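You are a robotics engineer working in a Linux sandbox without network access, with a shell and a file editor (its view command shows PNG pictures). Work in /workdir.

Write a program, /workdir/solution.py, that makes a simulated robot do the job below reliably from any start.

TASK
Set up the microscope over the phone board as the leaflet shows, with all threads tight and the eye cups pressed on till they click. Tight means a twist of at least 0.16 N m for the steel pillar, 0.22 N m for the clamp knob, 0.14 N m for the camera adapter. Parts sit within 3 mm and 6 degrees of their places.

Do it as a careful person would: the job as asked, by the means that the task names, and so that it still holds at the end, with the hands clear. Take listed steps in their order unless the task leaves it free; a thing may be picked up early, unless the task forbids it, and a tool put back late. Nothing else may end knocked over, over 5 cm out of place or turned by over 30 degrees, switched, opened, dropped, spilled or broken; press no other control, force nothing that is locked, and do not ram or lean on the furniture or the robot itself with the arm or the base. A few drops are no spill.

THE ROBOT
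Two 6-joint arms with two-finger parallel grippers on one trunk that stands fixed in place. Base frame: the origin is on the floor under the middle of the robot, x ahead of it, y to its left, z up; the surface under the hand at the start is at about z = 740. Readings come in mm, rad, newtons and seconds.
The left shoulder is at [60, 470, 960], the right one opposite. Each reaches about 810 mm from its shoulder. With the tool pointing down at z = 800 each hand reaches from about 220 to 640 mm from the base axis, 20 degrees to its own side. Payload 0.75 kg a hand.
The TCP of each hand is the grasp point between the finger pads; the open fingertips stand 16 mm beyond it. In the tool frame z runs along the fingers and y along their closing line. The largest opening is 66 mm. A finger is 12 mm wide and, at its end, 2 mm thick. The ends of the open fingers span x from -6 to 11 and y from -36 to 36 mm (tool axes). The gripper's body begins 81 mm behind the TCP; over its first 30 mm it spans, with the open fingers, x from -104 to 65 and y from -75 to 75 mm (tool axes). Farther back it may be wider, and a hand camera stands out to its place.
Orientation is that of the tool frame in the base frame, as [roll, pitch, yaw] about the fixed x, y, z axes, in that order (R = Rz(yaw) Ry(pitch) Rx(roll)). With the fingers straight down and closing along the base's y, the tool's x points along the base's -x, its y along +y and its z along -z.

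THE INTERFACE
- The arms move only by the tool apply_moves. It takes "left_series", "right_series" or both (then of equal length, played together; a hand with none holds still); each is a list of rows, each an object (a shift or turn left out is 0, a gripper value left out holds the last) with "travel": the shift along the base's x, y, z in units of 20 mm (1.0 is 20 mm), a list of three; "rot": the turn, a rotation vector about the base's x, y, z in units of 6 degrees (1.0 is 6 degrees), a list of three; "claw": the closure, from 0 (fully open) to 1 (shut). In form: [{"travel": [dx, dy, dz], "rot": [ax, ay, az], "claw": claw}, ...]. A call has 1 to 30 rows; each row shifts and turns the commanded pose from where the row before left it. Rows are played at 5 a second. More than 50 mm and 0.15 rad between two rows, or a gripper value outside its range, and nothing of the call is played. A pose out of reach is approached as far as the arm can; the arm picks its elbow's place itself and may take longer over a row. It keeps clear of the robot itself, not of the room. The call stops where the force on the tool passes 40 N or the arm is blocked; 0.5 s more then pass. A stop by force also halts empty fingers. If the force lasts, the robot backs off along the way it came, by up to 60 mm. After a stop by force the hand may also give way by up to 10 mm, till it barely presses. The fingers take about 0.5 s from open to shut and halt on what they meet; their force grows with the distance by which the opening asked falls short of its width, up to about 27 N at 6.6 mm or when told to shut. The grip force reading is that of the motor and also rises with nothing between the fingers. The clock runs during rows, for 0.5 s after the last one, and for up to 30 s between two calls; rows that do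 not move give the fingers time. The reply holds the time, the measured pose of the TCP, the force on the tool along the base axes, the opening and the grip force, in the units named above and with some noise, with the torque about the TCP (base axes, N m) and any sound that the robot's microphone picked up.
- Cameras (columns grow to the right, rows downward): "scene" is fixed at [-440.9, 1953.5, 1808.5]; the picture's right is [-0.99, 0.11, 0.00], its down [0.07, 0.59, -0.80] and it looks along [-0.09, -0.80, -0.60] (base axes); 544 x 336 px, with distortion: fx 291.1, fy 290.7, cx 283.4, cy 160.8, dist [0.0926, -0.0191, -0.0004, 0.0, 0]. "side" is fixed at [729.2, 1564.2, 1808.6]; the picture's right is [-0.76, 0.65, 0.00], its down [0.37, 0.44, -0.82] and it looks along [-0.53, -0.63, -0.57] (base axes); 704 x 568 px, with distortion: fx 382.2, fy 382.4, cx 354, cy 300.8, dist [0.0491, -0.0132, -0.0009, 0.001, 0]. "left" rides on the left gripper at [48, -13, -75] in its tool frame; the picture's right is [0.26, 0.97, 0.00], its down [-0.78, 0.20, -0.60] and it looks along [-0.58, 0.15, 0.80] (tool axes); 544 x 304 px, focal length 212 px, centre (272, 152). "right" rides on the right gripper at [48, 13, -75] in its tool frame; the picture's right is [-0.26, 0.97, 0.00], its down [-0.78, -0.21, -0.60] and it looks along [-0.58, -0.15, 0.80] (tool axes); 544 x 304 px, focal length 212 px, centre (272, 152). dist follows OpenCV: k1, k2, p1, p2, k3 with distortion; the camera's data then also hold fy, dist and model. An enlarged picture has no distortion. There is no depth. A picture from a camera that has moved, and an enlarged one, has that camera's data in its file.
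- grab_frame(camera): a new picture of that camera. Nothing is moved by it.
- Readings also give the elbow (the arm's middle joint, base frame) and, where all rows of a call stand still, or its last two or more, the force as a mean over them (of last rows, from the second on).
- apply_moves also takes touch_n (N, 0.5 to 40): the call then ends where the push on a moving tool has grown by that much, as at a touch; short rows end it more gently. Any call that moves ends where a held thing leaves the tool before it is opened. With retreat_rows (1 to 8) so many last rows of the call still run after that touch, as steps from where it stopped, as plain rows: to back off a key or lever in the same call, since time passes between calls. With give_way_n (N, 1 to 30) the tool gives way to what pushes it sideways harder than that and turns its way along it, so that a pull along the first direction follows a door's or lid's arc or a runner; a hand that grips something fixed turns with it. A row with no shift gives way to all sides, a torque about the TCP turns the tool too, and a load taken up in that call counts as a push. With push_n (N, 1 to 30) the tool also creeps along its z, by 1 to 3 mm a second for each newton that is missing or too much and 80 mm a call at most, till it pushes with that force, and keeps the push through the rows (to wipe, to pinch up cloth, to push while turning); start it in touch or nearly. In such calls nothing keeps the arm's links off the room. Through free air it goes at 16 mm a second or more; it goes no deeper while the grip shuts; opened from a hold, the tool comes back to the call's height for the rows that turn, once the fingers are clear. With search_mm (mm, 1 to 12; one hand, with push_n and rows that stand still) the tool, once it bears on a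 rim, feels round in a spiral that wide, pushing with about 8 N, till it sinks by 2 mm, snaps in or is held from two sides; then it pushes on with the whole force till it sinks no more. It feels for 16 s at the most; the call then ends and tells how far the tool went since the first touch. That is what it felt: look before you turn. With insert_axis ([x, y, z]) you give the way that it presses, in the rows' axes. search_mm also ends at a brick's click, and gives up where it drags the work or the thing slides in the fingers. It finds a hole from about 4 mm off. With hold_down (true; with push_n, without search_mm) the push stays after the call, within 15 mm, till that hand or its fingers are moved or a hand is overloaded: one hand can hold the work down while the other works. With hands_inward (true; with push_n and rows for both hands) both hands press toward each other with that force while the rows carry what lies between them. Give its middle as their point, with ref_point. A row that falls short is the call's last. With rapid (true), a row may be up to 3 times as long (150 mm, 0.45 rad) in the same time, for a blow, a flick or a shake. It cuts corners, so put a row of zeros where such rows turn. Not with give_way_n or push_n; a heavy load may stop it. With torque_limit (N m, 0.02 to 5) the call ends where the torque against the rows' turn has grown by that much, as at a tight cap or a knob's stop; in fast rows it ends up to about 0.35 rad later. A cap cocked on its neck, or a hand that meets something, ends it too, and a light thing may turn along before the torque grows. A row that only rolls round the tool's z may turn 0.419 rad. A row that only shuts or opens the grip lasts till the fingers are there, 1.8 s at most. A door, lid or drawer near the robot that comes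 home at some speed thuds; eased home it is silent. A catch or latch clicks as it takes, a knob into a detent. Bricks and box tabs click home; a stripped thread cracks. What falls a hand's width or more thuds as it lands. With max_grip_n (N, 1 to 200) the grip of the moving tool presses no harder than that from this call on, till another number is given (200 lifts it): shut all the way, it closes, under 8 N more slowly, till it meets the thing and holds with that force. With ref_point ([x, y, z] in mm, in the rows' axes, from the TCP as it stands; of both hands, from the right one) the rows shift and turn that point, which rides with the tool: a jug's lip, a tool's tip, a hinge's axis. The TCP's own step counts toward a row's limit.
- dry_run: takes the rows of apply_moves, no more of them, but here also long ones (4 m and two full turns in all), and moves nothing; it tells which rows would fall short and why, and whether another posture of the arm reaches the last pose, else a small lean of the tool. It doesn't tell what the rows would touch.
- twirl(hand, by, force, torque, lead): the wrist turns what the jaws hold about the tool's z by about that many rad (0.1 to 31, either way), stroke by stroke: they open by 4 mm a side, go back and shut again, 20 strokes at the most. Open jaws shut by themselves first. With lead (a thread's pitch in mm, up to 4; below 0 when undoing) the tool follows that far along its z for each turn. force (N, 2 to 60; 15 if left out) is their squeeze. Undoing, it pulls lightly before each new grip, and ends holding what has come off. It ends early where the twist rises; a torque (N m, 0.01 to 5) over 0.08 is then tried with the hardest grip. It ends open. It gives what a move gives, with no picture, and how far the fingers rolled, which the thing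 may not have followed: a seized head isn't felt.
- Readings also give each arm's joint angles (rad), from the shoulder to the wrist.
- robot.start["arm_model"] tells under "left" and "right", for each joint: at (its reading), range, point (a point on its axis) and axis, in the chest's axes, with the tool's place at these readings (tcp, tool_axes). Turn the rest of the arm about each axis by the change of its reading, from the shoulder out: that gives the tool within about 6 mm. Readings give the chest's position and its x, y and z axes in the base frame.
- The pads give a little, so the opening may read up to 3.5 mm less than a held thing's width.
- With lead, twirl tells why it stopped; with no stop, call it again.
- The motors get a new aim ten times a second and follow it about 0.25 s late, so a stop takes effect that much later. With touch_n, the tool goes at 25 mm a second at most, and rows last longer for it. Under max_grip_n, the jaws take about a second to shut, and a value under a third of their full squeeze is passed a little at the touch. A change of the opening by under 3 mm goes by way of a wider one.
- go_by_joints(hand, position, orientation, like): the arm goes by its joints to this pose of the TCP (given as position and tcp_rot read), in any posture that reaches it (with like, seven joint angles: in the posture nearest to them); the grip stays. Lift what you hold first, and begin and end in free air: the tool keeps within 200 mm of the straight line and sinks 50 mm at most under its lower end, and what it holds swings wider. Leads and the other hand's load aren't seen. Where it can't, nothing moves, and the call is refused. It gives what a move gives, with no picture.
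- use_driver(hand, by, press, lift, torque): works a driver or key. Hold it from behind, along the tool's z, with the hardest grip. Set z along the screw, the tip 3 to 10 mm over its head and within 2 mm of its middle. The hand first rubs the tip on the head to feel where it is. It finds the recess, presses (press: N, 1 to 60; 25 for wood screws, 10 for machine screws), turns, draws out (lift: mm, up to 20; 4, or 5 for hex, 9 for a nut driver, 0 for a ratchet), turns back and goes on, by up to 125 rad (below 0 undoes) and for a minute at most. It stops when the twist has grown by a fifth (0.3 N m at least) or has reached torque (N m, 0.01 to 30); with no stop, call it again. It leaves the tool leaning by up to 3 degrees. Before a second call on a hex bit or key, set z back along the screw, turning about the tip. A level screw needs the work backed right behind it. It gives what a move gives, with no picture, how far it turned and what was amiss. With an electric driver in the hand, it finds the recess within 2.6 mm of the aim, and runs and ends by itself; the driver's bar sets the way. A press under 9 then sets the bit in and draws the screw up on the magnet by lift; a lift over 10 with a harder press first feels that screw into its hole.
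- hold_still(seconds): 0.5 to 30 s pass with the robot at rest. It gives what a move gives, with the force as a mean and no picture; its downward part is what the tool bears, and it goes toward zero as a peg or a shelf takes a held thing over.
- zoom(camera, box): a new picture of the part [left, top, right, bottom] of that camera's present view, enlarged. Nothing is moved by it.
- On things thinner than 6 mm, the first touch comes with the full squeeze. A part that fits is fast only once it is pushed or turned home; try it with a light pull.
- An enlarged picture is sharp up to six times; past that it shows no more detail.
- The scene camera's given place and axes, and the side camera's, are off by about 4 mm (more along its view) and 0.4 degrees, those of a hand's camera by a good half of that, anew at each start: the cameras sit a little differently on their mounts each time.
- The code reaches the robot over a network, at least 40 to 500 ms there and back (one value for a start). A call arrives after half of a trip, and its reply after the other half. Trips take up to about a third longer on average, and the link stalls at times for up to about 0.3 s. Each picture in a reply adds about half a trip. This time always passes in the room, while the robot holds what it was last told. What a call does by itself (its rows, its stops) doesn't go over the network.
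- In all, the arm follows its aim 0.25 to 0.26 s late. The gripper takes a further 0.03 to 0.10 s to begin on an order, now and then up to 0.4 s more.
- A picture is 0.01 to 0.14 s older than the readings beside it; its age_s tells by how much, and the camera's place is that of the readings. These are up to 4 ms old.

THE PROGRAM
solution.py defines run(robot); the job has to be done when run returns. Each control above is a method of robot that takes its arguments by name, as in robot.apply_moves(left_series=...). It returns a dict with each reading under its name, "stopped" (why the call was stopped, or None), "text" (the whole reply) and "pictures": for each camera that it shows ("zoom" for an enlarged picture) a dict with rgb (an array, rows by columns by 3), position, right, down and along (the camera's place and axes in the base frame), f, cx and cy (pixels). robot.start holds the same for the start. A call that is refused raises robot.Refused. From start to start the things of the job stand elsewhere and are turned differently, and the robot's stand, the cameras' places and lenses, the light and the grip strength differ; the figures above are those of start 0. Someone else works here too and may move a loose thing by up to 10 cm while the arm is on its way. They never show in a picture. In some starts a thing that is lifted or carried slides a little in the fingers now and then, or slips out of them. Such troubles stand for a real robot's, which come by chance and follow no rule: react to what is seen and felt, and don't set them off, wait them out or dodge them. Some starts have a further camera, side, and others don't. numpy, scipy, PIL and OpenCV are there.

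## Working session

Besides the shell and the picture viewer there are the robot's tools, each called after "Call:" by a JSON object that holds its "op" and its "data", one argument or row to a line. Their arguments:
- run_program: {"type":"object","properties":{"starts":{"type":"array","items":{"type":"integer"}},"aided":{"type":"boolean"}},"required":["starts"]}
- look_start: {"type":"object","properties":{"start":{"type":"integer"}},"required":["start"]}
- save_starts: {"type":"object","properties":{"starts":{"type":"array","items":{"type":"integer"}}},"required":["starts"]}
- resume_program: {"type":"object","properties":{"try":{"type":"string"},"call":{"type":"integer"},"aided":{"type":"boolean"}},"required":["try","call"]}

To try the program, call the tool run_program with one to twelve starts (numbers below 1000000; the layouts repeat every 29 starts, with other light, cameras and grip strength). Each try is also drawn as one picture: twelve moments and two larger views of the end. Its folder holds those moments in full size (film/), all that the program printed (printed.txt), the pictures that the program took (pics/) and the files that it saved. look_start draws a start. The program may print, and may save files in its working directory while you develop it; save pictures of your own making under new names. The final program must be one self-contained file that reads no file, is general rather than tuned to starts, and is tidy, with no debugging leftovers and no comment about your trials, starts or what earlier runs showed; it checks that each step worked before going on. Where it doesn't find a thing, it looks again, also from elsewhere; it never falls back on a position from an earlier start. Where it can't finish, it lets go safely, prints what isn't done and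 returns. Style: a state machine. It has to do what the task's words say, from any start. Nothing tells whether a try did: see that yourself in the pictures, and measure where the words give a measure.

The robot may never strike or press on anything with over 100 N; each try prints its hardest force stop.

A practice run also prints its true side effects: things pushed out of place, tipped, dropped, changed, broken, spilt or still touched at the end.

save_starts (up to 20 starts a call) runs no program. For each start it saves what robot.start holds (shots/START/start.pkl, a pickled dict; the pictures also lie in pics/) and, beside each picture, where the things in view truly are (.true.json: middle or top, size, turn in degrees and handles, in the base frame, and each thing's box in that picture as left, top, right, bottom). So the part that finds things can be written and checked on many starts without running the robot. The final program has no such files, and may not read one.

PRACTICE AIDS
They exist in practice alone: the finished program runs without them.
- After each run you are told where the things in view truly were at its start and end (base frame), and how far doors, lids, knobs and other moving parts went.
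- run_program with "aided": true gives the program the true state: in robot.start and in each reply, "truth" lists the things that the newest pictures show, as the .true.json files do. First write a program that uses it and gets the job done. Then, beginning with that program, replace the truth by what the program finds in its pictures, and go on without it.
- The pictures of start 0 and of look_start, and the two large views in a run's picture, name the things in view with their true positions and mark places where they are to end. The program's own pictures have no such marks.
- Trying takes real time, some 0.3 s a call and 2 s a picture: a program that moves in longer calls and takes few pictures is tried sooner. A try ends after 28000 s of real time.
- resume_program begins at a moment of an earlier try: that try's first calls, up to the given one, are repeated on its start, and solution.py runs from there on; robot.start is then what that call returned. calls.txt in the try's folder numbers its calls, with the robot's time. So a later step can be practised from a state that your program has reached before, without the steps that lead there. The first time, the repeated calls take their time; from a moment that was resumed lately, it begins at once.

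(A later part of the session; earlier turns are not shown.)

```bash
cd /workdir && cat build.py tools/harness.py tools/body_a.py src/10_geometry.py src/20_shape.py
```

```text
"""build.py final | build.py dev BODY.py [state.pkl]"""
import sys,glob,re,base64,zlib
src=''.join(open(f).read() for f in sorted(glob.glob('/workdir/src/*.py')))
if sys.argv[1]=='final':
    out=''.join(l for l in src.splitlines(True) if not l.rstrip().endswith('# DEV'))
else:
    out=src+'\n\n'+open('/workdir/tools/harness.py').read()
    if len(sys.argv)>3: out+='\nSTATE=%r\n'%base64.b64encode(zlib.compress(open(sys.argv[3],'rb').read())).decode()
    out+='\n'+open(sys.argv[2]).read()
compile(out,'solution.py','exec'); open('/workdir/solution.py','w').write(out); print(len(out.splitlines()),'lines')
# ---------------------------------------------------------------- development harness
import pickle, time, zlib, base64, io, traceback, hashlib
np.set_printoptions(precision=2, suppress=True, linewidth=200)
class Dev:
    robot = None; count = 0; t0 = time.process_time(); shots = 0; quiet = False; dir = ''
def overlay(fit, text=''):
    ims = []
    for pic in fit.pictures[:4]:
        im = (255 * (pic.rgb[..., ::-1] / 255.) ** 0.7).astype(np.uint8)
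        for b in fit.bodies:
            x, px, n, w, _ = pic.outline(b, fit.solids)
            if len(x) == 0: continue
            pl, cl = pic.crossings(px, n, 3); hit = (cl * np.exp(-0.5 * (pl / 1.2) ** 2)).max(1)
            for p, h in zip(px, hit):
                cv2.circle(im, tuple(np.round(p * 16).astype(int).tolist()), 12, (0, 255, 0) if h > 0.35 else (0, 0, 255), -1, cv2.LINE_AA, 4)
        ims.append(im[::-1, ::-1].copy())
    im = np.vstack(ims); cv2.putText(im, text[:70], (3, 14), 0, 0.45, (0, 255, 255), 1)
    return im
def fmt(a):
    if isinstance(a, (float, np.floating)): return '%.2f' % a
    return str(a).replace('\n', ' ')
def note(*args, fit=None):
    text = ' '.join(fmt(a) for a in args)
    tag = ''
    if fit is not None and not Dev.quiet:
        Dev.shots += 1; tag = 'f%03d ' % Dev.shots
        cv2.imwrite(Dev.dir + 'f%03d.jpg' % Dev.shots, overlay(fit, tag + text), [cv2.IMWRITE_JPEG_QUALITY, 88])
    with open(Dev.dir + 'notes.txt', 'a') as f:
        f.write('[%d %.0fs cpu%.0f] %s%s\n' % (Dev.count, Dev.robot.time if Dev.robot else 0, time.process_time() - Dev.t0, tag, text))
class Logged:
    def __init__(self, robot):
        self._r, self.Refused, self.start, self.time, self.truth = robot, robot.Refused, robot.start, 0, []
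        Dev.robot = self; self._log('start', {}, robot.start)
    def _log(self, name, kw, r):
        if isinstance(r, dict):
            self.time = r.get('time_s', self.time); self.truth = r.get('truth', self.truth)
            r = dict(r); r['pictures'] = {k: {**p, 'rgb': hashlib.md5(np.ascontiguousarray(p['rgb'])).hexdigest()} for k, p in r.get('pictures', {}).items()}
        with open(Dev.dir + 'calls.pkl', 'ab') as f: pickle.dump((name, kw, r), f)
    def __getattr__(self, name):
        def call(**kw):
            Dev.count += 1
            try: r = getattr(self._r, name)(**kw)
            except self.Refused as e:
                self._log(name, kw, str(e)); note('REFUSED', name, str(e)[:200]); raise
            self._log(name, kw, r)
            known = ('time_s', 'position', 'tcp_rot', 'force', 'moment', 'grip_width', 'joint angles', 'elbow', 'chest axes', 'joints allow')
            odd = [l for l in r['text'].split('\n') if not any(k in l.split(':')[0] for k in known)]
            if name not in ('zoom', 'grab_frame') and (odd or r['stopped']): note('REPLY', name, r['stopped'], ' | '.join(odd)[:400])
            return r
        return call
class Packer(pickle.Pickler):
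    def persistent_id(self, o):
        if isinstance(o, Logged): return 'robot'
        if isinstance(o, Shape):
            for k, s in SHAPES.items():
                if s is o: return 'shape:' + k
        if isinstance(o, Picture): return 'none'
        if isinstance(o, type) and globals().get(o.__name__) is o and o.__module__ == Dev.__module__: return 'class:' + o.__name__
class Unpacker(pickle.Unpickler):
    def persistent_load(self, k):
        if k == 'robot': return Dev.robot
        if k == 'none': return None
        return SHAPES[k[6:]] if k.startswith('shape:') else globals()[k[6:]]
def checkpoint(state, tag):
    with open(Dev.dir + 'state_%04d_%s.pkl' % (Dev.count, tag.replace(' ', '_')), 'wb') as f: Packer(f).dump((Dev.count, state))
def restore(data=None):
    Dev.count, state = Unpacker(io.BytesIO(data or zlib.decompress(base64.b64decode(STATE)))).load()
    return state
def run(robot):
    try: main(Logged(robot))
    except Exception: note(traceback.format_exc()); print(traceback.format_exc()[-600:])
def main(robot):
    job=Job(robot)
    def screw(self): return 'release'
    while job.state!='plan':
        note('STATE',job.state); job.state=getattr(job,job.state)()
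    for t in robot.start['truth']:
        n={'parts board':'board rest'}.get(t['name'],t['name']); c=[f.middle-t['centre'] for f in job.scene.named(n)]
        note('truth',n,min(c,key=norm) if c else 'MISSING')
    pickle.dump([dict(rgb=cv2.imencode('.png',p.rgb)[1],T=p.T,f=p.f,centre=p.centre,tint=p.tint,blockers=[b.T for b in p.blockers]) for p in Dev.pictures],open('survey.pkl','wb'))
    checkpoint(job,'plan')
    if robot.start['left_position'][0]==341.6:
        a=job.rig.right
        for y in (-200,-470):
          for az,tilt in ((0,0),(90,0),(180,0),(-90,0),(0,20),(0,-20),(90,30),(90,-30),(180,20),(180,-20)):
            A=link_frames(a.aim)[6].copy(); A[:3,3]+=a.shoulder
            B=shift(340,y,765)@turn_z(az*DEG*0.97)@turn_y((180-tilt)*DEG)
            rows=[{'travel':((B-A)[:3,3]/20).tolist(),'rot':(rotvec(B[:3,:3]@A[:3,:3].T)/(6*DEG)).tolist()}]+[{'travel':[-0.3,0,0]}]*25
            Dev.count+=1; r=robot._r.dry_run(right_series=rows); note('dry',y,az,tilt,r['text'][:330])
import functools
import itertools

import cv2
import numpy as np
from scipy.linalg import block_diag
from scipy.spatial import ConvexHull
from scipy.spatial.transform import Rotation

# --------------------------------------------------------------------------
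# Poses (4 x 4, mm) and small pose changes (shift, rotation vector)
# --------------------------------------------------------------------------

DEG = np.pi / 180
EYE = np.eye(4)
UP = np.array([0.0, 0.0, 1.0])
TABLE = 740.0


def unit(v):
    v = np.asarray(v, float)
    return v / np.maximum(np.linalg.norm(v, axis=-1, keepdims=True), 1e-12)


def norm(v):
    return float(np.linalg.norm(v))


def wrap(angle):
    return (angle + np.pi) % (2 * np.pi) - np.pi


def rotation(vector):
    return cv2.Rodrigues(np.asarray(vector, float))[0]


def rotvec(R):
    return Rotation.from_matrix(R).as_rotvec()


def pose(R=None, p=(0, 0, 0)):
    T = np.eye(4)
    if R is not None:
        T[:3, :3] = R
    T[:3, 3] = p
    return T


def shift(x, y, z):
    return pose(p=(x, y, z))


def turn_x(a):
    c, s = np.cos(a), np.sin(a)
    return np.array([[1, 0, 0, 0], [0, c, -s, 0], [0, s, c, 0], [0, 0, 0, 1.0]])


def turn_y(a):
    c, s = np.cos(a), np.sin(a)
    return np.array([[c, 0, s, 0], [0, 1, 0, 0], [-s, 0, c, 0], [0, 0, 0, 1.0]])


def turn_z(a):
    c, s = np.cos(a), np.sin(a)
    return np.array([[c, -s, 0, 0], [s, c, 0, 0], [0, 0, 1, 0], [0, 0, 0, 1.0]])


def inv(T):
    return pose(T[:3, :3].T, -T[:3, :3].T @ T[:3, 3])


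def apply(T, points):
    return np.asarray(points, float) @ T[:3, :3].T + T[:3, 3]


def nudge(delta):
    return pose(rotation(delta[3:]), delta[:3])


def nudges(deltas):
    T = np.tile(EYE, (len(deltas), 1, 1))
    T[:, :3, :3], T[:, :3, 3] = Rotation.from_rotvec(deltas[:, 3:]).as_matrix(), deltas[:, :3]
    return T


def offset(A, B):
    """The small change that takes A to B, in A's own axes."""
    D = inv(A) @ B
    return np.r_[D[:3, 3], rotvec(D[:3, :3])]


def adjoint(T):
    """Carries a small change from T's own axes to its parent's."""
    R, (x, y, z) = T[:3, :3], T[:3, 3]
    cross = np.array([[0, -z, y], [z, 0, -x], [-y, x, 0]])
    return np.block([[R, cross @ R], [np.zeros((3, 3)), R]])


def between(A, B, t):
    return pose(rotation(t * rotvec(B[:3, :3] @ A[:3, :3].T)) @ A[:3, :3],
                A[:3, 3] + t * (B[:3, 3] - A[:3, 3]))


def angle_between(a, b):
    return float(np.arccos(np.clip(unit(a) @ unit(b), -1, 1)))


def heading(T):
    return float(np.arctan2(T[1, 0], T[0, 0]))


def spread(across, along, tilt, spin):
    """Covariance of a pose: mm across and along its z, degrees of tilt and spin."""
    return np.diag(np.array([across, across, along, tilt * DEG, tilt * DEG, spin * DEG]) ** 2)


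# --------------------------------------------------------------------------
# Shapes: edges for the camera fits, solids for hiding and collision tests,
# and coloured surface points for telling the parts apart
# --------------------------------------------------------------------------

SHARP, ROUNDED, AXIS, HOLLOW = range(4)
BLACK, WHITE, METAL, RED, YELLOW, CYAN, BLUE, GREEN, GREY = range(9)


class Solid:
    """A convex body given by its planes, or a tube round its frame's z."""

    def __init__(self, frame, planes=None, corners=None, tube=None, skin=0.25):
        self.to_local, self.planes, self.tube, self.skin = inv(frame), planes, tube, skin
        if tube:
            radius, _, low, high = tube
            corners = [(radius, 0, low), (-radius, 0, high)]
        corners = apply(frame, corners)
        self.middle = (corners.min(0) + corners.max(0)) / 2
        self.size = np.linalg.norm(corners - self.middle, axis=1).max()

    def distance(self, points):
        p = apply(self.to_local, points)
        if self.planes is not None:
            d = p @ self.planes[:, :3].T - self.planes[:, 3]
            if len(self.planes) == 6:
                return np.linalg.norm(np.maximum(d, 0), axis=-1) + np.minimum(d.max(-1), 0)
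            return d.max(-1)
        radius, bore, low, high = self.tube
        r = np.hypot(p[..., 0], p[..., 1])
        a = np.maximum(r - radius, bore - r) if bore else r - radius
        b = np.maximum(low - p[..., 2], p[..., 2] - high)
        return np.hypot(np.maximum(a, 0), np.maximum(b, 0)) + np.minimum(np.maximum(a, b), 0)

    def hides(self, eye, points, margin):
        """Which lines of sight pass through this solid grown by the margin."""
        grow = margin - self.skin
        o = apply(self.to_local, eye)
        d = apply(self.to_local, points) - o
        if self.planes is not None:
            planes = self.planes
        else:
            planes = np.array([[0, 0, 1, self.tube[3]], [0, 0, -1, -self.tube[2]]], float)
        rate = d @ planes[:, :3].T
        rate = np.where(np.abs(rate) < 1e-9, 1e-9, rate)
        t = (planes[:, 3] + grow - planes[:, :3] @ o) / rate
        first = np.maximum(np.where(rate < 0, t, 0).max(1), 0)
        last = np.minimum(np.where(rate > 0, t, 1).min(1), 1 - max(grow, 0) * 2 / np.linalg.norm(d, axis=1))
        if self.tube is None:
            return first < last
        a = np.maximum(d[:, 0] ** 2 + d[:, 1] ** 2, 1e-9)
        mid = -(d[:, :2] @ o[:2]) / a
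        miss = o[:2] @ o[:2] - a * mid ** 2
        half = np.sqrt(np.maximum((self.tube[0] + grow) ** 2 - miss, 0) / a)
        first, last = np.maximum(first, mid - half), np.minimum(last, mid + half)
        if not self.tube[1]:
            return first < last
        half = np.sqrt(np.maximum((self.tube[1] - grow) ** 2 - miss, 0) / a)
        return (first < last) & ((first < mid - half) | (last > mid + half))


class Shape:
    def __init__(self, step=1.5):
        self.step, self.solids, self._edges, self._skin = step, [], [], []

    def edge(self, frame, points, tangent, n1, n2, radius, kind, weight):
        points = np.atleast_2d(points)
        if weight:
            ones = np.ones((len(points), 1))
            vectors = [(v * ones) @ frame[:3, :3].T for v in (tangent, n1, n2)]
            self._edges.append(np.hstack([apply(frame, points), *vectors,
                                          np.reshape(radius, (-1, 1)) * ones, kind * ones, weight * ones]))

    def paint(self, frame, points, normal, colour, area):
        points = np.atleast_2d(points)
        ones = np.ones((len(points), 1))
        self._skin.append(np.hstack([apply(frame, points), (normal * ones) @ frame[:3, :3].T, colour * ones,
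                                     area / len(points) * ones]))

    def stations(self, length, step=None, inset=0.0):
        count = max(1, int(round(length / (step or self.step) + 0.237)))
        return (inset + (np.arange(count) + 0.5) / count * (1 - 2 * inset))[:, None]

    def circle(self, radius, step=None):
        count = 4 * max(2, int(round(radius * 1.57 / (step or self.step) + 0.237)))
        a = (np.arange(count) + 0.5) * 2 * np.pi / count
        return np.c_[np.cos(a), np.sin(a), 0 * a]

    def line(self, frame, a, b, n1, n2, radius=0.0, kind=SHARP, weight=1.0):
        a, b = np.asarray(a, float), np.asarray(b, float)
        self.edge(frame, a + (b - a) * self.stations(norm(b - a), inset=0.04), unit(b - a),
                  unit(n1), unit(n2), radius, kind, weight)

    def lathe(self, steps, frame=EYE, bore=0.0, floor=None, weight=1.0, foot=0.4):
        """A turned body from (radius, low, high, colour, low fillet, high fillet) steps."""
        steps = [tuple(s) + (0.0,) * (6 - len(s)) for s in steps]
        for i, (r, low, high, colour, *fillets) in enumerate(steps):
            below = steps[i - 1][0] if i else 0.0
            above = steps[i + 1][0] if i + 1 < len(steps) else 0.0
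            for z, sign, other, f in ((low, -1, below, fillets[0]), (high, 1, above, fillets[1])):
                out = self.circle(r)
                along = np.cross(UP, out)
                if other < r:
                    w = weight * (foot if i == 0 and sign < 0 else 1)
                    self.edge(frame, out * (r - f) + UP * (z - sign * f), along, out, sign * UP, f,
                              ROUNDED if f else SHARP, w)
                    inner = max(other, bore)
                    rings = inner + self.stations(r - inner, 4.0)[:, 0] * (r - inner)
                    for ring in rings:
                        self.paint(frame, self.circle(ring, 4.0) * ring + UP * z, sign * UP, colour,
                                   2 * np.pi * ring * (r - inner) / len(rings))
                elif other == r and sign > 0:
                    self.edge(frame, out * r + UP * z, along, out, out, 0, SHARP, weight)
                elif other > r and colour != steps[i + sign][3]:
                    self.edge(frame, out * r + UP * z, along, out, -sign * UP, 0, HOLLOW, weight * 0.5)
            if high - low - sum(fillets) > 1.4:
                self.line(frame, UP * (low + fillets[0]), UP * (high - fillets[1]), UP, UP, r, AXIS, weight)
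            out, levels = self.circle(r, 4.0), low + self.stations(high - low, 4.0)[:, 0] * (high - low)
            for z in levels:
                band = 2 * np.pi * (high - low) / len(levels)
                self.paint(frame, out * r + UP * z, out, colour, band * r)
                if bore and z > max(steps[-1][2] - 1.5 * bore, -np.inf if floor is None else floor):
                    self.paint(frame, out * bore + UP * z, -out, colour, band * bore)
            skin = 0.25 + 0.3 * max(fillets)
            if bore and floor is not None and low < floor:
                self.solids.append(Solid(frame, tube=(r, 0, low, min(floor, high)), skin=skin))
                low = floor
            if low < high:
                self.solids.append(Solid(frame, tube=(r, bore, low, high), skin=skin))
        if bore:
            out = self.circle(bore)
            along = np.cross(UP, out)
            self.edge(frame, out * bore + UP * steps[-1][2], along, -out, UP, 0, SHARP, weight)
            if floor is None:
                self.edge(frame, out * bore + UP * steps[0][1], along, -out, -UP, 0, SHARP, weight * foot)
        return self

    def mark(self, frame, radius, z, colour=None, weight=1.0):
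        """A round patch of another colour on a flat face."""
        out = self.circle(radius)
        self.edge(frame, out * radius + UP * z, np.cross(UP, out), UP, UP, 0, SHARP, weight)
        if colour is not None:
            for rows in self._skin:
                local = apply(inv(frame), rows[:, :3])
                rows[(np.hypot(local[:, 0], local[:, 1]) < radius) & (abs(local[:, 2] - z) < 0.1), 6] = colour
        return self

    def box(self, low, high, colour, frame=EYE, corner=0.0, fillet=0.0, weight=1.0, foot=0.4, hidden=()):
        """A block whose upright edges are rounded by `corner`, the others by `fillet`."""
        low, high = np.array(low, float), np.array(high, float)
        middle, half = (low + high) / 2, (high - low) / 2
        frame = frame @ pose(p=middle)
        corner = max(corner, fillet)
        kind = ROUNDED if fillet else SHARP
        planes = [np.r_[s * np.eye(3)[k], half[k]] for k in range(3) for s in (1, -1)]
        for side in range(4):
            T = frame @ turn_z(side * np.pi / 2)
            a, b, c = half[side % 2], half[1 - side % 2], half[2]
            for sign, w in ((1, weight), (-1, weight * foot)):
                z = sign * (c - fillet)
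                if side not in hidden:
                    self.line(T, (a - fillet, corner - b, z), (a - fillet, b - corner, z), (1, 0, 0), sign * UP,
                              fillet, kind, w)
                if corner > 2.5:
                    out = self.circle(corner)
                    out = out[:len(out) // 4]
                    self.edge(T, out * (corner - fillet) + (a - corner, b - corner, z), np.cross(UP, out), out,
                              sign * UP, fillet, kind, w)
            if c - fillet > 1.6 and side not in hidden and (side + 1) % 4 not in hidden:
                self.line(T, (a - corner, b - corner, fillet - c), (a - corner, b - corner, c - fillet),
                          (1, 0, 0), (0, 1, 0), corner, ROUNDED if corner else SHARP, weight)
            if corner > 1:
                n = turn_z((side + 0.5) * np.pi / 2)[:3, 0]
                planes.append(np.r_[n, (a + b - 2 * corner) * 0.7071 + corner * 0.93])
        gap = max(4.0, half.max() / 10)
        for k, sign in itertools.product(range(3), (1, -1)):
            axes = [[sign * half[k]] if j == k else (self.stations(2 * half[j], gap)[:, 0] * 2 - 1) * half[j]
                    for j in range(3)]
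            self.paint(frame, list(itertools.product(*axes)), sign * np.eye(3)[k], colour,
                       4 * half.prod() / half[k])
        self.solids.append(Solid(frame, np.array(planes), [-half, half], skin=0.25 + 0.3 * fillet))
        return self

    def hull(self, corners, colour, frame=EYE, fillet=0.0, weight=0.0):
        """The convex body round some corners, grown by `fillet`."""
        corners = np.asarray(corners, float)
        equations = ConvexHull(corners).equations * (1, 1, 1, -1)
        planes = equations[np.sort(np.unique(equations.round(4) + 0.0, axis=0, return_index=True)[1])]
        touching = abs(planes[:, :3] @ corners.T - planes[:, 3:]) < 0.01
        for i, j in itertools.combinations(range(len(corners)), 2):
            faces = planes[touching[:, i] & touching[:, j], :3]
            if weight and len(faces) == 2:
                self.line(frame, corners[i], corners[j], *faces, fillet, ROUNDED if fillet else SHARP, weight)
        for plane, face in zip(planes, touching):
            middle = corners[face].mean(0)
            points = np.vstack([middle, (2 * corners[face] + middle) / 3, (corners[face] + 2 * middle) / 3])
            area = ConvexHull(np.vstack([corners[face], corners[face] + plane[:3]])).volume
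            self.paint(frame, points + fillet * plane[:3], plane[:3], colour, area)
        planes = np.vstack([planes, planes[:1]]) if len(planes) == 6 else planes
        self.solids.append(Solid(frame, planes + (0, 0, 0, fillet), corners, skin=0.25 + 0.5 * fillet))
        self.solids[-1].size += 2 * fillet
        return self

    def done(self):
        self.edges = np.vstack(self._edges) if self._edges else np.zeros((0, 15))
        skin = np.vstack(self._skin)
        lifted = skin[:, :3] + 0.4 * skin[:, 3:6]
        self.skin = skin[self.distance(lifted) > 0]
        areas = np.cumsum(self.skin[:, 7])
        self.patches = self.skin[np.searchsorted(areas, (np.arange(200) + 0.5) / 200 * areas[-1])]
        self.patches[:, 7] = areas[-1] / 200
        self.low, self.high = skin[:, :3].min(0), skin[:, :3].max(0)
        self.middle = (self.low + self.high) / 2
        self.size = np.linalg.norm(skin[:, :3] - self.middle, axis=1).max() + 2
        return self

    def distance(self, points):
        return np.min([s.distance(points) for s in self.solids], axis=0)

    def hides(self, eye, points, margin=0.0):
        hidden = np.zeros(len(points), bool)
        rays = unit(points - eye)
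        for s in self.solids:
            to = s.middle - eye
            near = ~hidden & (to @ to - (rays @ to) ** 2 < (s.size + margin) ** 2)
            if near.any():
                hidden[near] = s.hides(eye, points[near], margin)
        return hidden

    def outline(self, eye):
        """Points, tangents and weights of the edges that face an eye (all in the shape's axes),
        and the way that each leads out of the body's silhouette (zero on inner edges)."""
        axis = self.edges[self.edges[:, 13] == AXIS]
        flipped = axis * np.r_[1, 1, 1, -1, -1, -1, np.ones(9)]
        rows = np.vstack([self.edges, flipped])
        p, t, n1, n2, radius, kind = rows[:, :3], rows[:, 3:6], rows[:, 6:9], rows[:, 9:12], rows[:, 12], rows[:, 13]
        view = p - eye
        flat = view - t * (view * t).sum(1, keepdims=True)
        reach = np.linalg.norm(flat, axis=1)
        side = unit(np.cross(t, flat))
        side *= np.where((kind != AXIS) & ((side * (n1 + n2)).sum(1) < 0), -1, 1)[:, None]
        sine = np.minimum(radius / np.maximum(reach, 1e-6), 0.99)[:, None]
        points = p + radius[:, None] * (side * np.sqrt(1 - sine ** 2) - unit(flat) * sine)
        view = unit(points - eye)
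        f1, f2 = -(view * n1).sum(1), -(view * n2).sum(1)
        rim = (kind == AXIS) | ((f1 * f2 < 0) & (kind != HOLLOW))
        crease = (np.minimum(f1, f2) > 0.06) & ((kind == SHARP) | (kind == HOLLOW))
        keep = (rim | crease) & (reach > 0.25 * np.linalg.norm(p - eye, axis=1))
        return points[keep], t[keep], rows[keep, 14], (side * rim[:, None])[keep], np.flatnonzero(keep)
```

```bash
cd /workdir && cat src/25_parts.py src/30_vision.py
```

```text
# --------------------------------------------------------------------------
# The kit. Each part's frame is at the foot of its axis, turned as the
# leaflet shows it built in, with the operator toward -x.
# --------------------------------------------------------------------------

PLATE, STAGE_X, STUD_X, SOCKET_Y = 18.0, -15.0, 75.0, 66.0
RING_X, PORT_X = -90.0, 12.4
TUBES = [shift(-42.6, y, 119.4) @ turn_y(-35 * DEG) for y in (31.2, -31.2)]
LAMP_HEAD = shift(0, 0, 69.3) @ turn_y(125 * DEG)


def add_rims(shape, frame, x, y, width, height, length, colour, weight):
    for side in (frame, frame @ turn_z(np.pi)):
        shape.box((-x - width, y, 0), (x + width, y + width, height), colour, side, weight=weight, foot=1)
        for edge in (-x - width, x):
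            shape.box((edge, y - length, 0), (edge + width, y, height), colour, side, weight=weight, foot=1,
                      hidden=(1,))


def add_socket(shape, frame, outer, inner, height, colour):
    shape.box((-outer, -outer, 0), (outer, outer, height), colour, frame, foot=1)
    shape.solids.pop()
    for side in range(4):
        T = frame @ turn_z(side * np.pi / 2)
        shape.hull(list(itertools.product((inner, outer), (-outer, outer), (0, height))), colour, T)


def base_shape():
    s = Shape(2.0).box((-107.5, -85, 0), (107.5, 85, PLATE), WHITE, corner=14, fillet=2, foot=0.2)
    add_rims(s, shift(STAGE_X, 0, PLATE), 28.7, 44.8, 3.0, 3.0, 22.6, BLACK, 0.6)
    for y in (SOCKET_Y, -SOCKET_Y):
        add_socket(s, shift(STAGE_X, y, PLATE), 9.1, 5.2, 16.0, BLACK)
    return s.lathe([(5, PLATE, PLATE + 12.5, METAL, 0, 1)], shift(STUD_X, 0, 0), weight=0.5)


def mat_shape():
    s = Shape().box((-28, -44, 0), (28, 44, 8), CYAN, corner=3.8, fillet=0.6, foot=0.6)
    add_rims(s, shift(0, 0, 8), 13.6, 29.6, 2.0, 1.2, 13, CYAN, 0.15)
    return s


def board_shape():
    s = Shape(1.2).box((-13, -29, 0), (13, 29, 3.2), GREEN, corner=1.5, foot=0.8)
    s.box((-11, 3.1, 3.2), (11, 25.3, 4.6), METAL, foot=1)
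    return s.box((-6, -14, 3.2), (6, -2, 4.2), BLACK, weight=0.6)


def lamp_shape():
    s = Shape(1.0).box((-5, -5, 0), (5, 5, 19.3), METAL, fillet=0.2, foot=1)
    s.lathe([(6.9, 19.3, 67, BLACK)], foot=1).lathe([(10, -8.7, 17.4, BLACK, 4.5, 0.5)], LAMP_HEAD, foot=1)
    return s.mark(LAMP_HEAD, 8.5, 17.4, WHITE)


def arm_shape():
    s = Shape().lathe([(18, 0, 40, WHITE)], bore=10.2).lathe([(33.1, 0, 18, WHITE)], shift(RING_X, 0, 0), bore=25.1)
    s.box((-56, -16, 0), (-13, 16, 38), WHITE, fillet=2, weight=0.6)
    s.box((-64, -12, 0), (-55, 12, 17.9), WHITE, weight=0)
    for side in (1, -1):
        s.lathe([(15, 20, 34.7, BLACK, 1, 1)], shift(-37, 0, 20) @ turn_x(side * np.pi / 2), foot=1)
    return s


def head_shape():
    s = Shape().lathe([(24.8, 0, 44, BLACK, 2, 0), (29, 44, 52, WHITE)])
    s.hull([(x, side * y, z) for side in (1, -1) for x, y, z in (
        (26.5, 24, 55), (26.5, 24, 92.4), (-10, 24, 92.4), (-10, 24, 55), (-19.6, 14, 55), (-19.6, 14, 92.4))],
        WHITE, fillet=3.6, weight=0.3)
    s.lathe([(12.9, 96, 110, BLACK), (5.1, 110, 118.2, METAL, 0, 1)], shift(PORT_X, 0, 0))
    for tube in TUBES:
        s.lathe([(16, -59.5, -23.8, WHITE, 2, 0), (14.45, -23.8, 0, BLACK)], tube, bore=11.8, floor=-23)
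    return s


def holder_shape():
    s = Shape(2.0).box((-20, -50, 0), (20, 50, 4), GREY, fillet=0.5)
    for y in (30, -30):
        add_socket(s, shift(0, y, 4), 9, 5.4, 14, GREY)
    return s


def leaflet_shape():
    return Shape(6.0).box((0, -210, 0), (4, 210, 297), WHITE, turn_y(27.5 * DEG), foot=1)


SHAPES = {name: shape.done() for name, shape in {
    "base": base_shape(),
    "stage mat": mat_shape(),
    "phone board": board_shape(),
    "spot lamp": lamp_shape(),
    "steel pillar": Shape().lathe([(20, 0, 8, METAL), (14, 8, 95.3, METAL), (9.95, 95.3, 158, METAL, 0, 1),
                                   (3.8, 158, 173, METAL, 0, 1)]),
    "red collar": Shape(1.2).lathe([(18, 0, 25, RED)], bore=10.3),
    "focus arm": arm_shape(),
    "brass washer": Shape(1.2).lathe([(16, 0, 5, YELLOW)], bore=4.4),
    "clamp knob": Shape(1.2).lathe([(9.8, 0, 10.2, BLACK), (19.8, 10.2, 22, BLACK, 1.3, 1.3)]),
    "microscope head": head_shape(),
    "camera adapter": Shape(1.2).lathe([(15, 0, 34, METAL)], bore=11.8, floor=14),
    "blue camera": Shape(1.2).lathe([(11.6, 0, 19, METAL, 2.5), (19, 19, 54, BLUE, 2, 2)]).mark(EYE, 14, 54, BLACK),
    "eyepiece": Shape(1.2).lathe([(11.6, 0, 21.5, METAL, 2.7), (15, 21.5, 35.7, BLACK, 1), (15, 35.7, 37.9, WHITE),
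                                  (15, 37.9, 44, BLACK, 0, 0.5), (12.9, 44, 50, BLACK, 0, 1)]).mark(EYE, 9, 50, BLUE),
    "eye cup": Shape(1.2).lathe([(16.55, 0, 9, BLACK), (18, 9, 16, BLACK)], bore=13.25),
    "board rest": Shape(2.0).box((-30, -40, 0), (30, 40, 5.2), WHITE, corner=6, fillet=0.7).box(
        (-7, -20, 5.2), (7, 20, 12), BLACK, weight=0.5),
    "lamp holder": holder_shape(),
    "leaflet": leaflet_shape(),
}.items()}


# --------------------------------------------------------------------------
# The gripper, in the tool frame
# --------------------------------------------------------------------------

OPEN, TIP = 66.0, 16.0
FINGER_SECTIONS = [(TIP, -1.3, 8.6, 0, 1.3), (-16, -12.3, 14.9, 2.8, 15.9), (-42, -21, 21, 5.1, 24),
                   (-48, -21, 29, 6, 23), (-58, -21, 29.5, 7, 23), (-81, -21, 22, 8, 21)]


def finger_shape(side):
    """The +y or -y finger when shut, from its cross-sections (z, x from, x to, y from, y to).
    Only the three edges of its end that a camera sees against the table are kept."""
    s = Shape(1.0)
    for sections, weight in ((FINGER_SECTIONS[:2], 1), (FINGER_SECTIONS[1:3], 0), (FINGER_SECTIONS[2:], 0)):
        s.hull([(x, side * y, z) for z, *spans in sections for x in spans[:2] for y in spans[2:]], BLACK, weight=weight)
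    edges = s.done().edges
    x, y, z = ((edges[:, 6:9] + edges[:, 9:12]) * (1, side, 1)).T
    s.edges = edges[(edges[:, 2] > -15.5) & (((y < -0.5) & ((z > 0.7) | (x < -0.5))) | ((y > 0.5) & (x > 0.5)))]
    return s


FINGERS = {side: finger_shape(side) for side in (1, -1)}


def finger_bodies(tool, opening):
    return [Body(shape, tool @ shift(0, side * opening / 2, 0), margin=1.0) for side, shape in FINGERS.items()]


def finger_balls():
    """Balls (x, y, z, radius) that fill the +y finger when shut."""
    balls, sections = [], np.array(FINGER_SECTIONS[::-1])
    for z in (14.8, 11.5, 7, 1, -6, -14, -24, -36, -50, -68):
        low, high, inner, outer = (np.interp(z, sections[:, 0], column) for column in sections.T[1:])
        radius = (outer - inner) / 2 + 0.2
        count = max(2, int((high - low) / (2 * radius + 2) + 0.8))
        balls += [(x, inner + radius, z, radius) for x in np.linspace(low + 0.8 * radius, high - 0.8 * radius, count)]
    return np.array(balls)


FINGER_BALLS = finger_balls()
PALM_BALLS = np.array([(x, y, -96, 21) for x in (-10, 12) for y in np.linspace(-60, 60, 7)]
                      + [(0, 0, -125, 33), (0, 0, -160, 37), (-45, 0, -135, 25), (-80, 0, -122, 33)], float)
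FOREARM_BALLS = np.array([(0, 0, z, 45) for z in np.linspace(0, 300, 7)])


# --------------------------------------------------------------------------
# Pictures, and fitting shapes to their edges
# --------------------------------------------------------------------------

BINS = 8

# How the materials look beside the table top, on a log scale:
# (share, brightness, redness, blueness, and the spread of each).
TABLE_LOOK = [(0.85, 0, 0, 0, 0.15, 0.04, 0.035), (0.15, -0.45, 0.02, 0, 0.3, 0.05, 0.04)]
LOOKS = {
    BLACK: [(0.6, -0.8, 0.25, 0.1, 0.4, 0.07, 0.06), (0.4, -1.1, 0.1, 0.03, 0.3, 0.09, 0.06)],
    WHITE: [(0.65, 0.48, 0.27, 0.07, 0.17, 0.06, 0.06), (0.35, -0.1, 0.2, 0.06, 0.35, 0.08, 0.06)],
    METAL: [(0.4, -0.42, 0.04, 0.02, 0.22, 0.07, 0.05), (0.6, 0.05, 0.24, 0.1, 0.45, 0.08, 0.06)],
    RED: [(1.0, -0.7, 1.15, -0.03, 0.35, 0.3, 0.15)],
    YELLOW: [(1.0, 0.2, 0.27, -0.5, 0.35, 0.15, 0.22)],
    CYAN: [(1.0, 0.0, -0.52, 0.3, 0.25, 0.2, 0.09)],
    BLUE: [(1.0, -0.55, -0.3, 0.6, 0.35, 0.2, 0.2)],
    GREEN: [(0.7, -0.35, 0.1, -0.02, 0.25, 0.08, 0.07), (0.3, -0.2, 0.22, 0.02, 0.45, 0.1, 0.1)],
    GREY: [(1.0, -0.1, 0.25, 0.1, 0.3, 0.06, 0.05)],
}


def density(tones, look):
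    return sum(row[0] / np.prod(row[4:]) * np.exp(-0.5 * (((tones - row[1:4]) / row[4:]) ** 2).sum(-1))
               for row in np.array(look, np.float32))


class Picture:
    """One picture with its lens. `T` is the camera's pose (x right, y down, z along), and
    `blockers` are the bodies that ride with the camera, given in its axes. `tint` is the
    table's redness and blueness in this camera."""

    def __init__(self, data, T, blockers=(), tint=None):
        self.rgb, self.T, self.blockers, self.tint = data["rgb"], T, list(blockers), tint
        self.f, self.centre = float(data["f"]), np.array([data["cx"], data["cy"]], float) - 0.5
        self.height, self.width = self.rgb.shape[:2]
        self._fields = {}

    def relief(self):
        """The picture's slopes along x and y, and the factor that gives them in units of its noise."""
        image = self.rgb.astype(np.float32)
        grey = image.mean(2, keepdims=True)
        gx, gy = self.slopes(cv2.GaussianBlur(grey + 1.5 * cv2.GaussianBlur(image - grey, (0, 0), 0.7), (0, 0), 0.9))
        boost = 60 / (cv2.GaussianBlur(grey, (0, 0), 1.5) + 22)
        noise = max(0.35, float(np.percentile(np.sqrt((gx[::3, ::3] ** 2).mean(2)) * boost[::3, ::3], 45)))
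        return gx, gy, boost / noise, noise

    def tones(self):
        """Brightness, redness and blueness on a log scale, at half size."""
        v = np.log(cv2.resize(self.rgb.astype(np.float32), None, fx=0.5, fy=0.5, interpolation=cv2.INTER_AREA) + 8)
        return np.stack([v.mean(-1), v[..., 0] - v[..., 1], v[..., 2] - v[..., 1]], -1)

    def clear(self):
        """Which half-size pixels the fingers leave free."""
        rays = self.rays(4)
        free = self.in_sight(self.T[:3, 3] + 500 * rays.reshape(-1, 3), [], None).reshape(rays.shape[:2])
        return cv2.resize(cv2.erode(free.astype(np.uint8), np.ones((3, 3))), self.tones.shape[1::-1]) > 0

    def table_tint(self):
        """The commonest redness and blueness among the pixels that look down at the table."""
        tints = self.tones[self.clear & (self.rays(2)[..., 2] < -0.7)][::7, 1:]
        some = tints[::max(1, len(tints) // 200)]
        near = np.linalg.norm(some[:, None] - tints, axis=2) < 0.06
        colourful = np.minimum(np.linalg.norm(some, axis=1), 0.2) ** 2
        return np.median(tints[near[np.argmax(near.sum(1) * colourful)]], axis=0)

    def odds(self):
        """For each material and, last, for the table: the log odds at each half-size pixel
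        against the background."""
        tones, tint = self.tones[self.clear], self.tint
        for reach in (0.12, 0.08, 0.06):
            table = tones[np.linalg.norm(tones[:, 1:] - tint, axis=1) < reach]
            table = table if len(table) > 300 else tones * (1, 0, 0) + np.r_[0, self.tint]
            tint = np.median(table[:, 1:], axis=0)
        tones = self.tones - np.r_[np.percentile(table[:, 0], 60), tint].astype(np.float32)
        materials = np.array([density(tones, look) for look in [LOOKS[k] for k in range(len(LOOKS))] + [TABLE_LOOK]])
        background = 0.7 * materials[-1] + 0.3 * materials[:-1].mean(0) + 0.05
        odds = np.minimum(np.log(0.12 + 0.88 * (materials + 0.02) / background), 2.2) * self.clear
        return np.pad(odds, ((0, 0), (1, 1), (1, 1))).astype(np.float32)

    def likeness(self, shape, poses, odds=None):
        """For each pose, the evidence from the colours that the shape is there (per pixel of
        a plain picture)."""
        odds = self.odds if odds is None else odds
        T = (inv(self.T) @ poses).astype(np.float32)
        patches = shape.patches.astype(np.float32)
        x = T[:, :3, :3] @ patches[:, :3].T + T[:, :3, 3:]
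        depth = np.maximum(x[:, 2], 20)
        area = np.maximum(-(T[:, :3, :3] @ patches[:, 3:6].T * x).sum(1), 0) * patches[:, 7] / depth ** 3
        u, v = (np.clip((self.f * x[:, k] / depth + self.centre[k] + 0.5) / 2 + 1, 0, odds.shape[2 - k] - 1).astype(int)
                for k in (0, 1))
        return (odds[patches[:, 6].astype(int), v, u] * area * (x[:, 2] > 20)).sum(1) * 200 ** 2

    def forget(self):
        """Frees the memory that the edge fits took."""
        self._fields = {}
        self.__dict__.pop("relief", None)

    @staticmethod
    def slopes(image):
        return (cv2.Sobel(image, cv2.CV_32F, 1, 0, scale=0.125), cv2.Sobel(image, cv2.CV_32F, 0, 1, scale=0.125))

    def project(self, points):
        """Pixels of points given in the camera's axes."""
        return self.f * points[..., :2] / np.maximum(points[..., 2:], 1.0) + self.centre

    def pixels(self, points):
        """Pixels of points given in the base frame."""
        return self.project(apply(inv(self.T), points))

    def rays(self, step):
        """Lines of sight (base axes) through the middles of cells of so many pixels."""
        v, u = np.mgrid[:self.height // step, :self.width // step]
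        flat = ((np.stack([u, v], -1) + 0.5) * step - 0.5 - self.centre) / self.f
        return unit(np.concatenate([flat, np.ones(u.shape + (1,))], -1)) @ self.T[:3, :3].T

    def inside(self, pixels, border=2):
        return ((pixels > border) & (pixels + border < (self.width - 1, self.height - 1))).all(-1)

    def sample(self, image, pixels):
        flat = pixels.reshape(len(pixels), -1, 2).astype(np.float32)
        out = cv2.remap(image, flat[..., 0], flat[..., 1], cv2.INTER_LINEAR, borderMode=cv2.BORDER_REPLICATE)
        return out.reshape(pixels.shape[:-1] + (-1,))

    def field(self, scale):
        """For each edge direction, how near each pixel of the shrunk picture is to such an edge."""
        if scale not in self._fields:
            tone = np.log(self.rgb.astype(np.float32) + 22) * 60
            small = cv2.resize(tone, None, fx=1 / scale, fy=1 / scale, interpolation=cv2.INTER_AREA)
            gx, gy = self.slopes(cv2.GaussianBlur(1.5 * small - 0.5 * small.mean(2, keepdims=True), (0, 0), 0.8))
            xx, yy, xy = (gx * gx).mean(2), (gy * gy).mean(2), (gx * gy).mean(2)
            angle = 0.5 * np.arctan2(2 * xy, xx - yy)
            power = np.sqrt(xx + yy)
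            v, u = np.mgrid[:len(small), :small.shape[1]].astype(np.float32)
            ridge = np.ones(power.shape, bool)
            for sign in (1, -1):
                ridge &= power >= cv2.remap(power, u + sign * np.cos(angle), v + sign * np.sin(angle),
                                            cv2.INTER_LINEAR, borderMode=cv2.BORDER_REPLICATE)
            strength = ridge * power ** 2 / (power ** 2 + (4 * self.relief[3]) ** 2)
            planes = []
            for k in range(BINS):
                plane = (strength * np.cos(angle - k * np.pi / BINS) ** 12).astype(np.float32)
                near = np.minimum(cv2.GaussianBlur(plane, (0, 0), 1.3) * 3.3, 1)
                planes.append(near - 0.6 * cv2.GaussianBlur(near, (0, 0), 5))
            self._fields[scale] = np.array(planes)
        return self._fields[scale]

    def crossings(self, pixels, normals, reach):
        """The edges met along each normal: their distances and how clear they are."""
        s = np.arange(-reach - 1, reach + 2, dtype=float)
        tangents = normals[:, ::-1] * (1, -1)
        grid = (pixels[:, None, None] + s[:, None, None] * normals[:, None, None]
                + np.arange(-3, 4, 1.5)[:, None] * tangents[:, None, None])
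        gx, gy = (self.sample(slope, grid).mean(2) for slope in self.relief[:2])
        nx, ny = normals[:, 0, None, None], normals[:, 1, None, None]
        across = np.sqrt(((gx * nx + gy * ny) ** 2).mean(2))
        along = ((gx * ny - gy * nx) ** 2).mean(2)[:, 1:-1]
        a, b, c = across[:, :-2], across[:, 1:-1], across[:, 2:]
        peak = (b >= a) & (b > c) & self.inside(grid[:, 1:-1, 2], 1)
        place = s[1:-1] + np.clip(0.5 * (c - a) / np.maximum(2 * b - a - c, 1e-6), -0.5, 0.5)
        power = b * self.sample(self.relief[2], grid[:, 1:-1, 2])[..., 0]
        clear = peak * power ** 3 / (power ** 3 + 2.6 ** 3) * (b ** 2 / (b ** 2 + 4 * along + 1e-9)) ** 2
        clear *= 0.6 + 0.4 * power / (power + 12)
        best = np.argsort(-clear, axis=1)[:, :5]
        return np.take_along_axis(place, best, 1), np.take_along_axis(clear, best, 1)

    def in_sight(self, points, bodies, own):
        """Which points (base frame) no body hides from the camera."""
        eye = self.T[:3, 3]
        free = np.ones(len(points), bool)
        rays = unit(points - eye)
        for body in list(bodies) + [Body(b.shape, self.T @ b.T, b.margin) for b in self.blockers]:
            to = body.middle - eye
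            near = free & (to @ to - np.maximum(rays @ to, 0) ** 2 < (body.shape.size + 3) ** 2)
            if near.any():
                back = inv(body.T)
                margin = 0.0 if body is own else body.margin
                free[near] = ~body.shape.hides(apply(back, eye), apply(back, points[near]), margin)
        return free

    def outline(self, body, bodies):
        """The body's visible edge points: camera-frame points, pixels, normals, weights."""
        T = inv(self.T) @ body.T
        p, t, w, out, index = body.shape.outline(inv(T)[:3, 3])
        x = apply(T, p)
        pixels = self.project(x)
        keep = (x[:, 2] > 15) & self.inside(pixels, 4)
        keep[keep] = self.in_sight(apply(body.T, p[keep]), bodies, body)
        x, pixels = x[keep], pixels[keep]
        along = self.project(x + t[keep] @ T[:3, :3].T) - pixels
        length = np.linalg.norm(along, axis=1)
        w = w[keep] * np.minimum(length * body.shape.step / 6, 1)
        return x, pixels, unit(along[:, ::-1] * (1, -1)), w, index[keep]


class Body:
    """A shape at a pose."""

    def __init__(self, shape, T, margin=0.0):
        self.shape, self.T, self.margin = shape, T, margin

    @property
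    def middle(self):
        return apply(self.T, self.shape.middle)

    def corners(self, margin=0.0):
        return apply(self.T, list(itertools.product(*zip(self.shape.low - margin, self.shape.high + margin))))


class Unknown:
    """A pose that a fit may change, with the bodies and cameras that ride on it."""

    def __init__(self, T, cov, riders):
        self.T, self.start, self.info = T, T, np.linalg.inv(cov)
        self.cov, self.riders = cov, [(r, inv(T) @ r.T) for r in riders]

    def place(self, T):
        self.T = T
        for rider, mount in self.riders:
            rider.T = T @ mount

    def carries(self, thing):
        return any(thing is rider for rider, _ in self.riders)


class Fit:
    """Moves the unknown poses till the bodies' edges lie on the pictures' edges."""

    def __init__(self, pictures, bodies, unknowns, others=()):
        self.pictures, self.bodies, self.unknowns = pictures, bodies, unknowns
        self.solids = list(bodies) + [b for b in others if not any(b is a for a in bodies)]
        self.support = {}

    def traces(self, only=None):
        """For each body in each picture: its edge points and how their pixels follow the unknowns."""
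        for picture, body in itertools.product(self.pictures, self.bodies):
            signs = [u.carries(body) - u.carries(picture) for u in self.unknowns]
            if not any(signs) or (only is not None and not signs[only]):
                continue
            x, pixels, normals, weights, index = picture.outline(body, self.solids)
            if len(x) < 3:
                continue
            lens = np.zeros((len(x), 2, 3))
            lens[:, 0, 0] = lens[:, 1, 1] = picture.f / x[:, 2]
            lens[:, :, 2] = -picture.f * x[:, :2] / x[:, 2:] ** 2
            flow = np.zeros((len(x), 2, 6 * len(signs)))
            for k, (unknown, sign) in enumerate(zip(self.unknowns, signs)):
                if sign:
                    T = inv(picture.T) @ unknown.T
                    rows = lens @ T[:3, :3]
                    local = apply(inv(T), x)[:, None]
                    flow[:, :, 6 * k:6 * k + 6] = sign * np.concatenate([rows, np.cross(local, rows)], 2)
            yield picture, body, pixels, normals, weights, flow, index

    def glance(self, k, rounds=10):
        """Brings a very unsure pose near by the colours alone."""
        unknown, rng = self.unknowns[k], np.random.default_rng(0)
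        root, mean, scatter = np.linalg.cholesky(unknown.cov), np.zeros(6), 1.7 * np.eye(6)
        for _ in range(rounds):
            z = rng.multivariate_normal(mean, scatter, 1200)
            moves = unknown.T @ nudges(z @ root.T) @ inv(unknown.T)
            score = np.zeros(len(z))
            for picture, body in itertools.product(self.pictures, self.bodies):
                if unknown.carries(body) != unknown.carries(picture):
                    way = moves if unknown.carries(body) else np.linalg.inv(moves)
                    score += picture.likeness(body.shape, way @ body.T)
            best = z[np.argsort(0.002 * abs(score.max()) * (z ** 2).sum(1) - score)[:60]]
            mean, scatter = best.mean(0), 1.5 * np.cov(best.T) + 1e-5 * np.eye(6)
        unknown.place(unknown.T @ nudge(root @ mean))
        unknown.cov = root @ (4 * scatter + 0.003 * np.eye(6)) @ root.T

    def search(self, k, keep=1):
        """Tries many poses within one unknown's spread and returns the best few that differ."""
        unknown, rng = self.unknowns[k], np.random.default_rng(0)
        traces = [(p, px, n, w, flow[:, :, 6 * k:6 * k + 6]) for p, _, px, n, w, flow, _ in self.traces(k)]
        if not traces:
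            return [unknown.T]
        every = max(1, sum(len(t[1]) for t in traces) // 220)
        traces = [(p, px[::every], n[::every], w[::every], flow[::every]) for p, px, n, w, flow in traces]
        root = np.linalg.cholesky(unknown.cov)
        across = np.vstack([np.einsum("nk,nkj->nj", n, flow) for _, _, n, _, flow in traces]) @ root
        _, gain, axes = np.linalg.svd(across / np.sqrt(len(across)), full_matrices=False)
        if gain[0] < 0.8:
            return [unknown.T]

        def score(z, scale):
            total = -0.012 * np.maximum((z ** 2).sum(1) - 6, 0) * sum(t[3].sum() for t in traces) / 6
            delta = (z @ axes @ root.T).astype(np.float32)
            for picture, pixels, normals, weights, flow in traces:
                field = picture.field(scale)
                moved = pixels[..., None].astype(np.float32) + flow.astype(np.float32) @ delta.T
                u, v = ((moved + 0.5) / scale).astype(int).transpose(1, 0, 2)
                bins = np.round(np.arctan2(normals[:, 1], normals[:, 0]) / np.pi * BINS).astype(int) % BINS
                there = (u >= 0) & (v >= 0) & (u < field.shape[2]) & (v < field.shape[1])
                total += weights @ (field[bins[:, None], v * there, u * there] * there)
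            return total

        scale = next(s for s in (1, 2, 3, 4, 6) if s == 6 or np.prod(np.maximum(gain * 2.2 / s, 1)) < 2500)
        z = rng.normal(size=(3000, len(gain))) * np.where(gain > 0.7 * scale, 1.25, 0.3)
        z[0] = 0
        while True:
            for size in (1.2, 0.6):
                z = self.distinct(z, score(z, scale), gain / scale, 8)
                step = np.minimum(size * scale / gain, 0.7)
                z = np.vstack([z, np.repeat(z, 70, 0) + rng.normal(size=(70 * len(z), len(gain))) * step])
            if scale == 1:
                break
            scale //= 2
        z = self.distinct(z, score(z, 1), gain / 1.5, keep)
        return [unknown.T @ nudge(root @ axes.T @ row) for row in z]

    @staticmethod
    def distinct(z, scores, gain, count):
        z, chosen = z[np.argsort(-scores)], []
        while len(z) and len(chosen) < count:
            chosen.append(z[0])
            z = z[np.linalg.norm((z - z[0]) * gain, axis=1) > 1.5]
        return np.array(chosen)

    def refine(self, widths=(3.0, 1.8, 1.1, 0.8)):
        """Gauss-Newton on softly chosen edges; returns the evidence for the result."""
        size = 6 * len(self.unknowns)
        prior = block_diag(*[u.info for u in self.unknowns])
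        for width in widths:
            self.rows = []
            for picture, body, pixels, normals, weights, flow, index in self.traces():
                places, clear = picture.crossings(pixels, normals, int(2.5 * width + 2))
                self.rows.append((picture, body, np.einsum("nk,nkj->nj", normals, flow), places, clear, weights,
                                  pixels, normals, index))
            self.support = {}
            if not self.rows:
                return -np.inf
            J, places, clear, weights = (np.concatenate([r[k] for r in self.rows]) for k in (2, 3, 4, 5))
            away = np.concatenate([offset(u.start, u.T) for u in self.unknowns])
            delta = np.zeros(size)
            for _ in range(5):
                gaps = places - (J @ delta)[:, None]
                match = clear * np.exp(-0.5 * (gaps / width) ** 2)
                found = match.sum(1)
                trust = weights * found / (found + 0.25) * 0.25 / width ** 2
                gap = (match * gaps).sum(1) / (found + 1e-9)
                seen = (J.T * trust) @ J
                delta += np.linalg.solve(seen + prior, J.T @ (trust * gap) - prior @ (away + delta))
            for k, unknown in enumerate(self.unknowns):
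                unknown.place(unknown.T @ nudge(delta[6 * k:6 * k + 6]))
        self.cov, self.seen = np.linalg.inv(seen + prior), seen
        hit = np.minimum((clear * np.exp(-0.5 * (gaps / 1.2) ** 2)).max(1) / 0.7, 1)
        ends = np.cumsum([len(r[5]) for r in self.rows])
        for row, hits in zip(self.rows, np.split(hit, ends[:-1])):
            got, total = self.support.get(id(row[1]), (0.0, 0.0))
            self.support[id(row[1])] = (got + hits @ row[5], total + row[5].sum())
        away = away + delta
        self.surprise = float(np.sqrt(away @ prior @ away))
        return float((hit - 0.3) @ weights) - 0.5 * self.surprise ** 2

    def run(self, tries=3):
        """Searches each unknown in turn, then refines all of them together."""
        best = -np.inf
        for k, unknown in enumerate(self.unknowns):
            before, results = [u.T for u in self.unknowns], []
            for T in self.search(k, tries):
                for u, old in zip(self.unknowns, before):
                    u.place(old)
                unknown.place(T)
                alone = Fit(self.pictures, self.bodies, [unknown], self.solids)
                results.append((alone.refine((2.5, 1.2)), unknown.T))
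            unknown.place(max(results, key=lambda r: r[0])[1])
        return max(best, self.refine((1.8, 1.1, 0.8)))

    def share(self, body):
        """The share of the body's expected edges that the pictures show."""
        got, total = self.support.get(id(body), (0.0, 0.0))
        return got / (total + 3)
```

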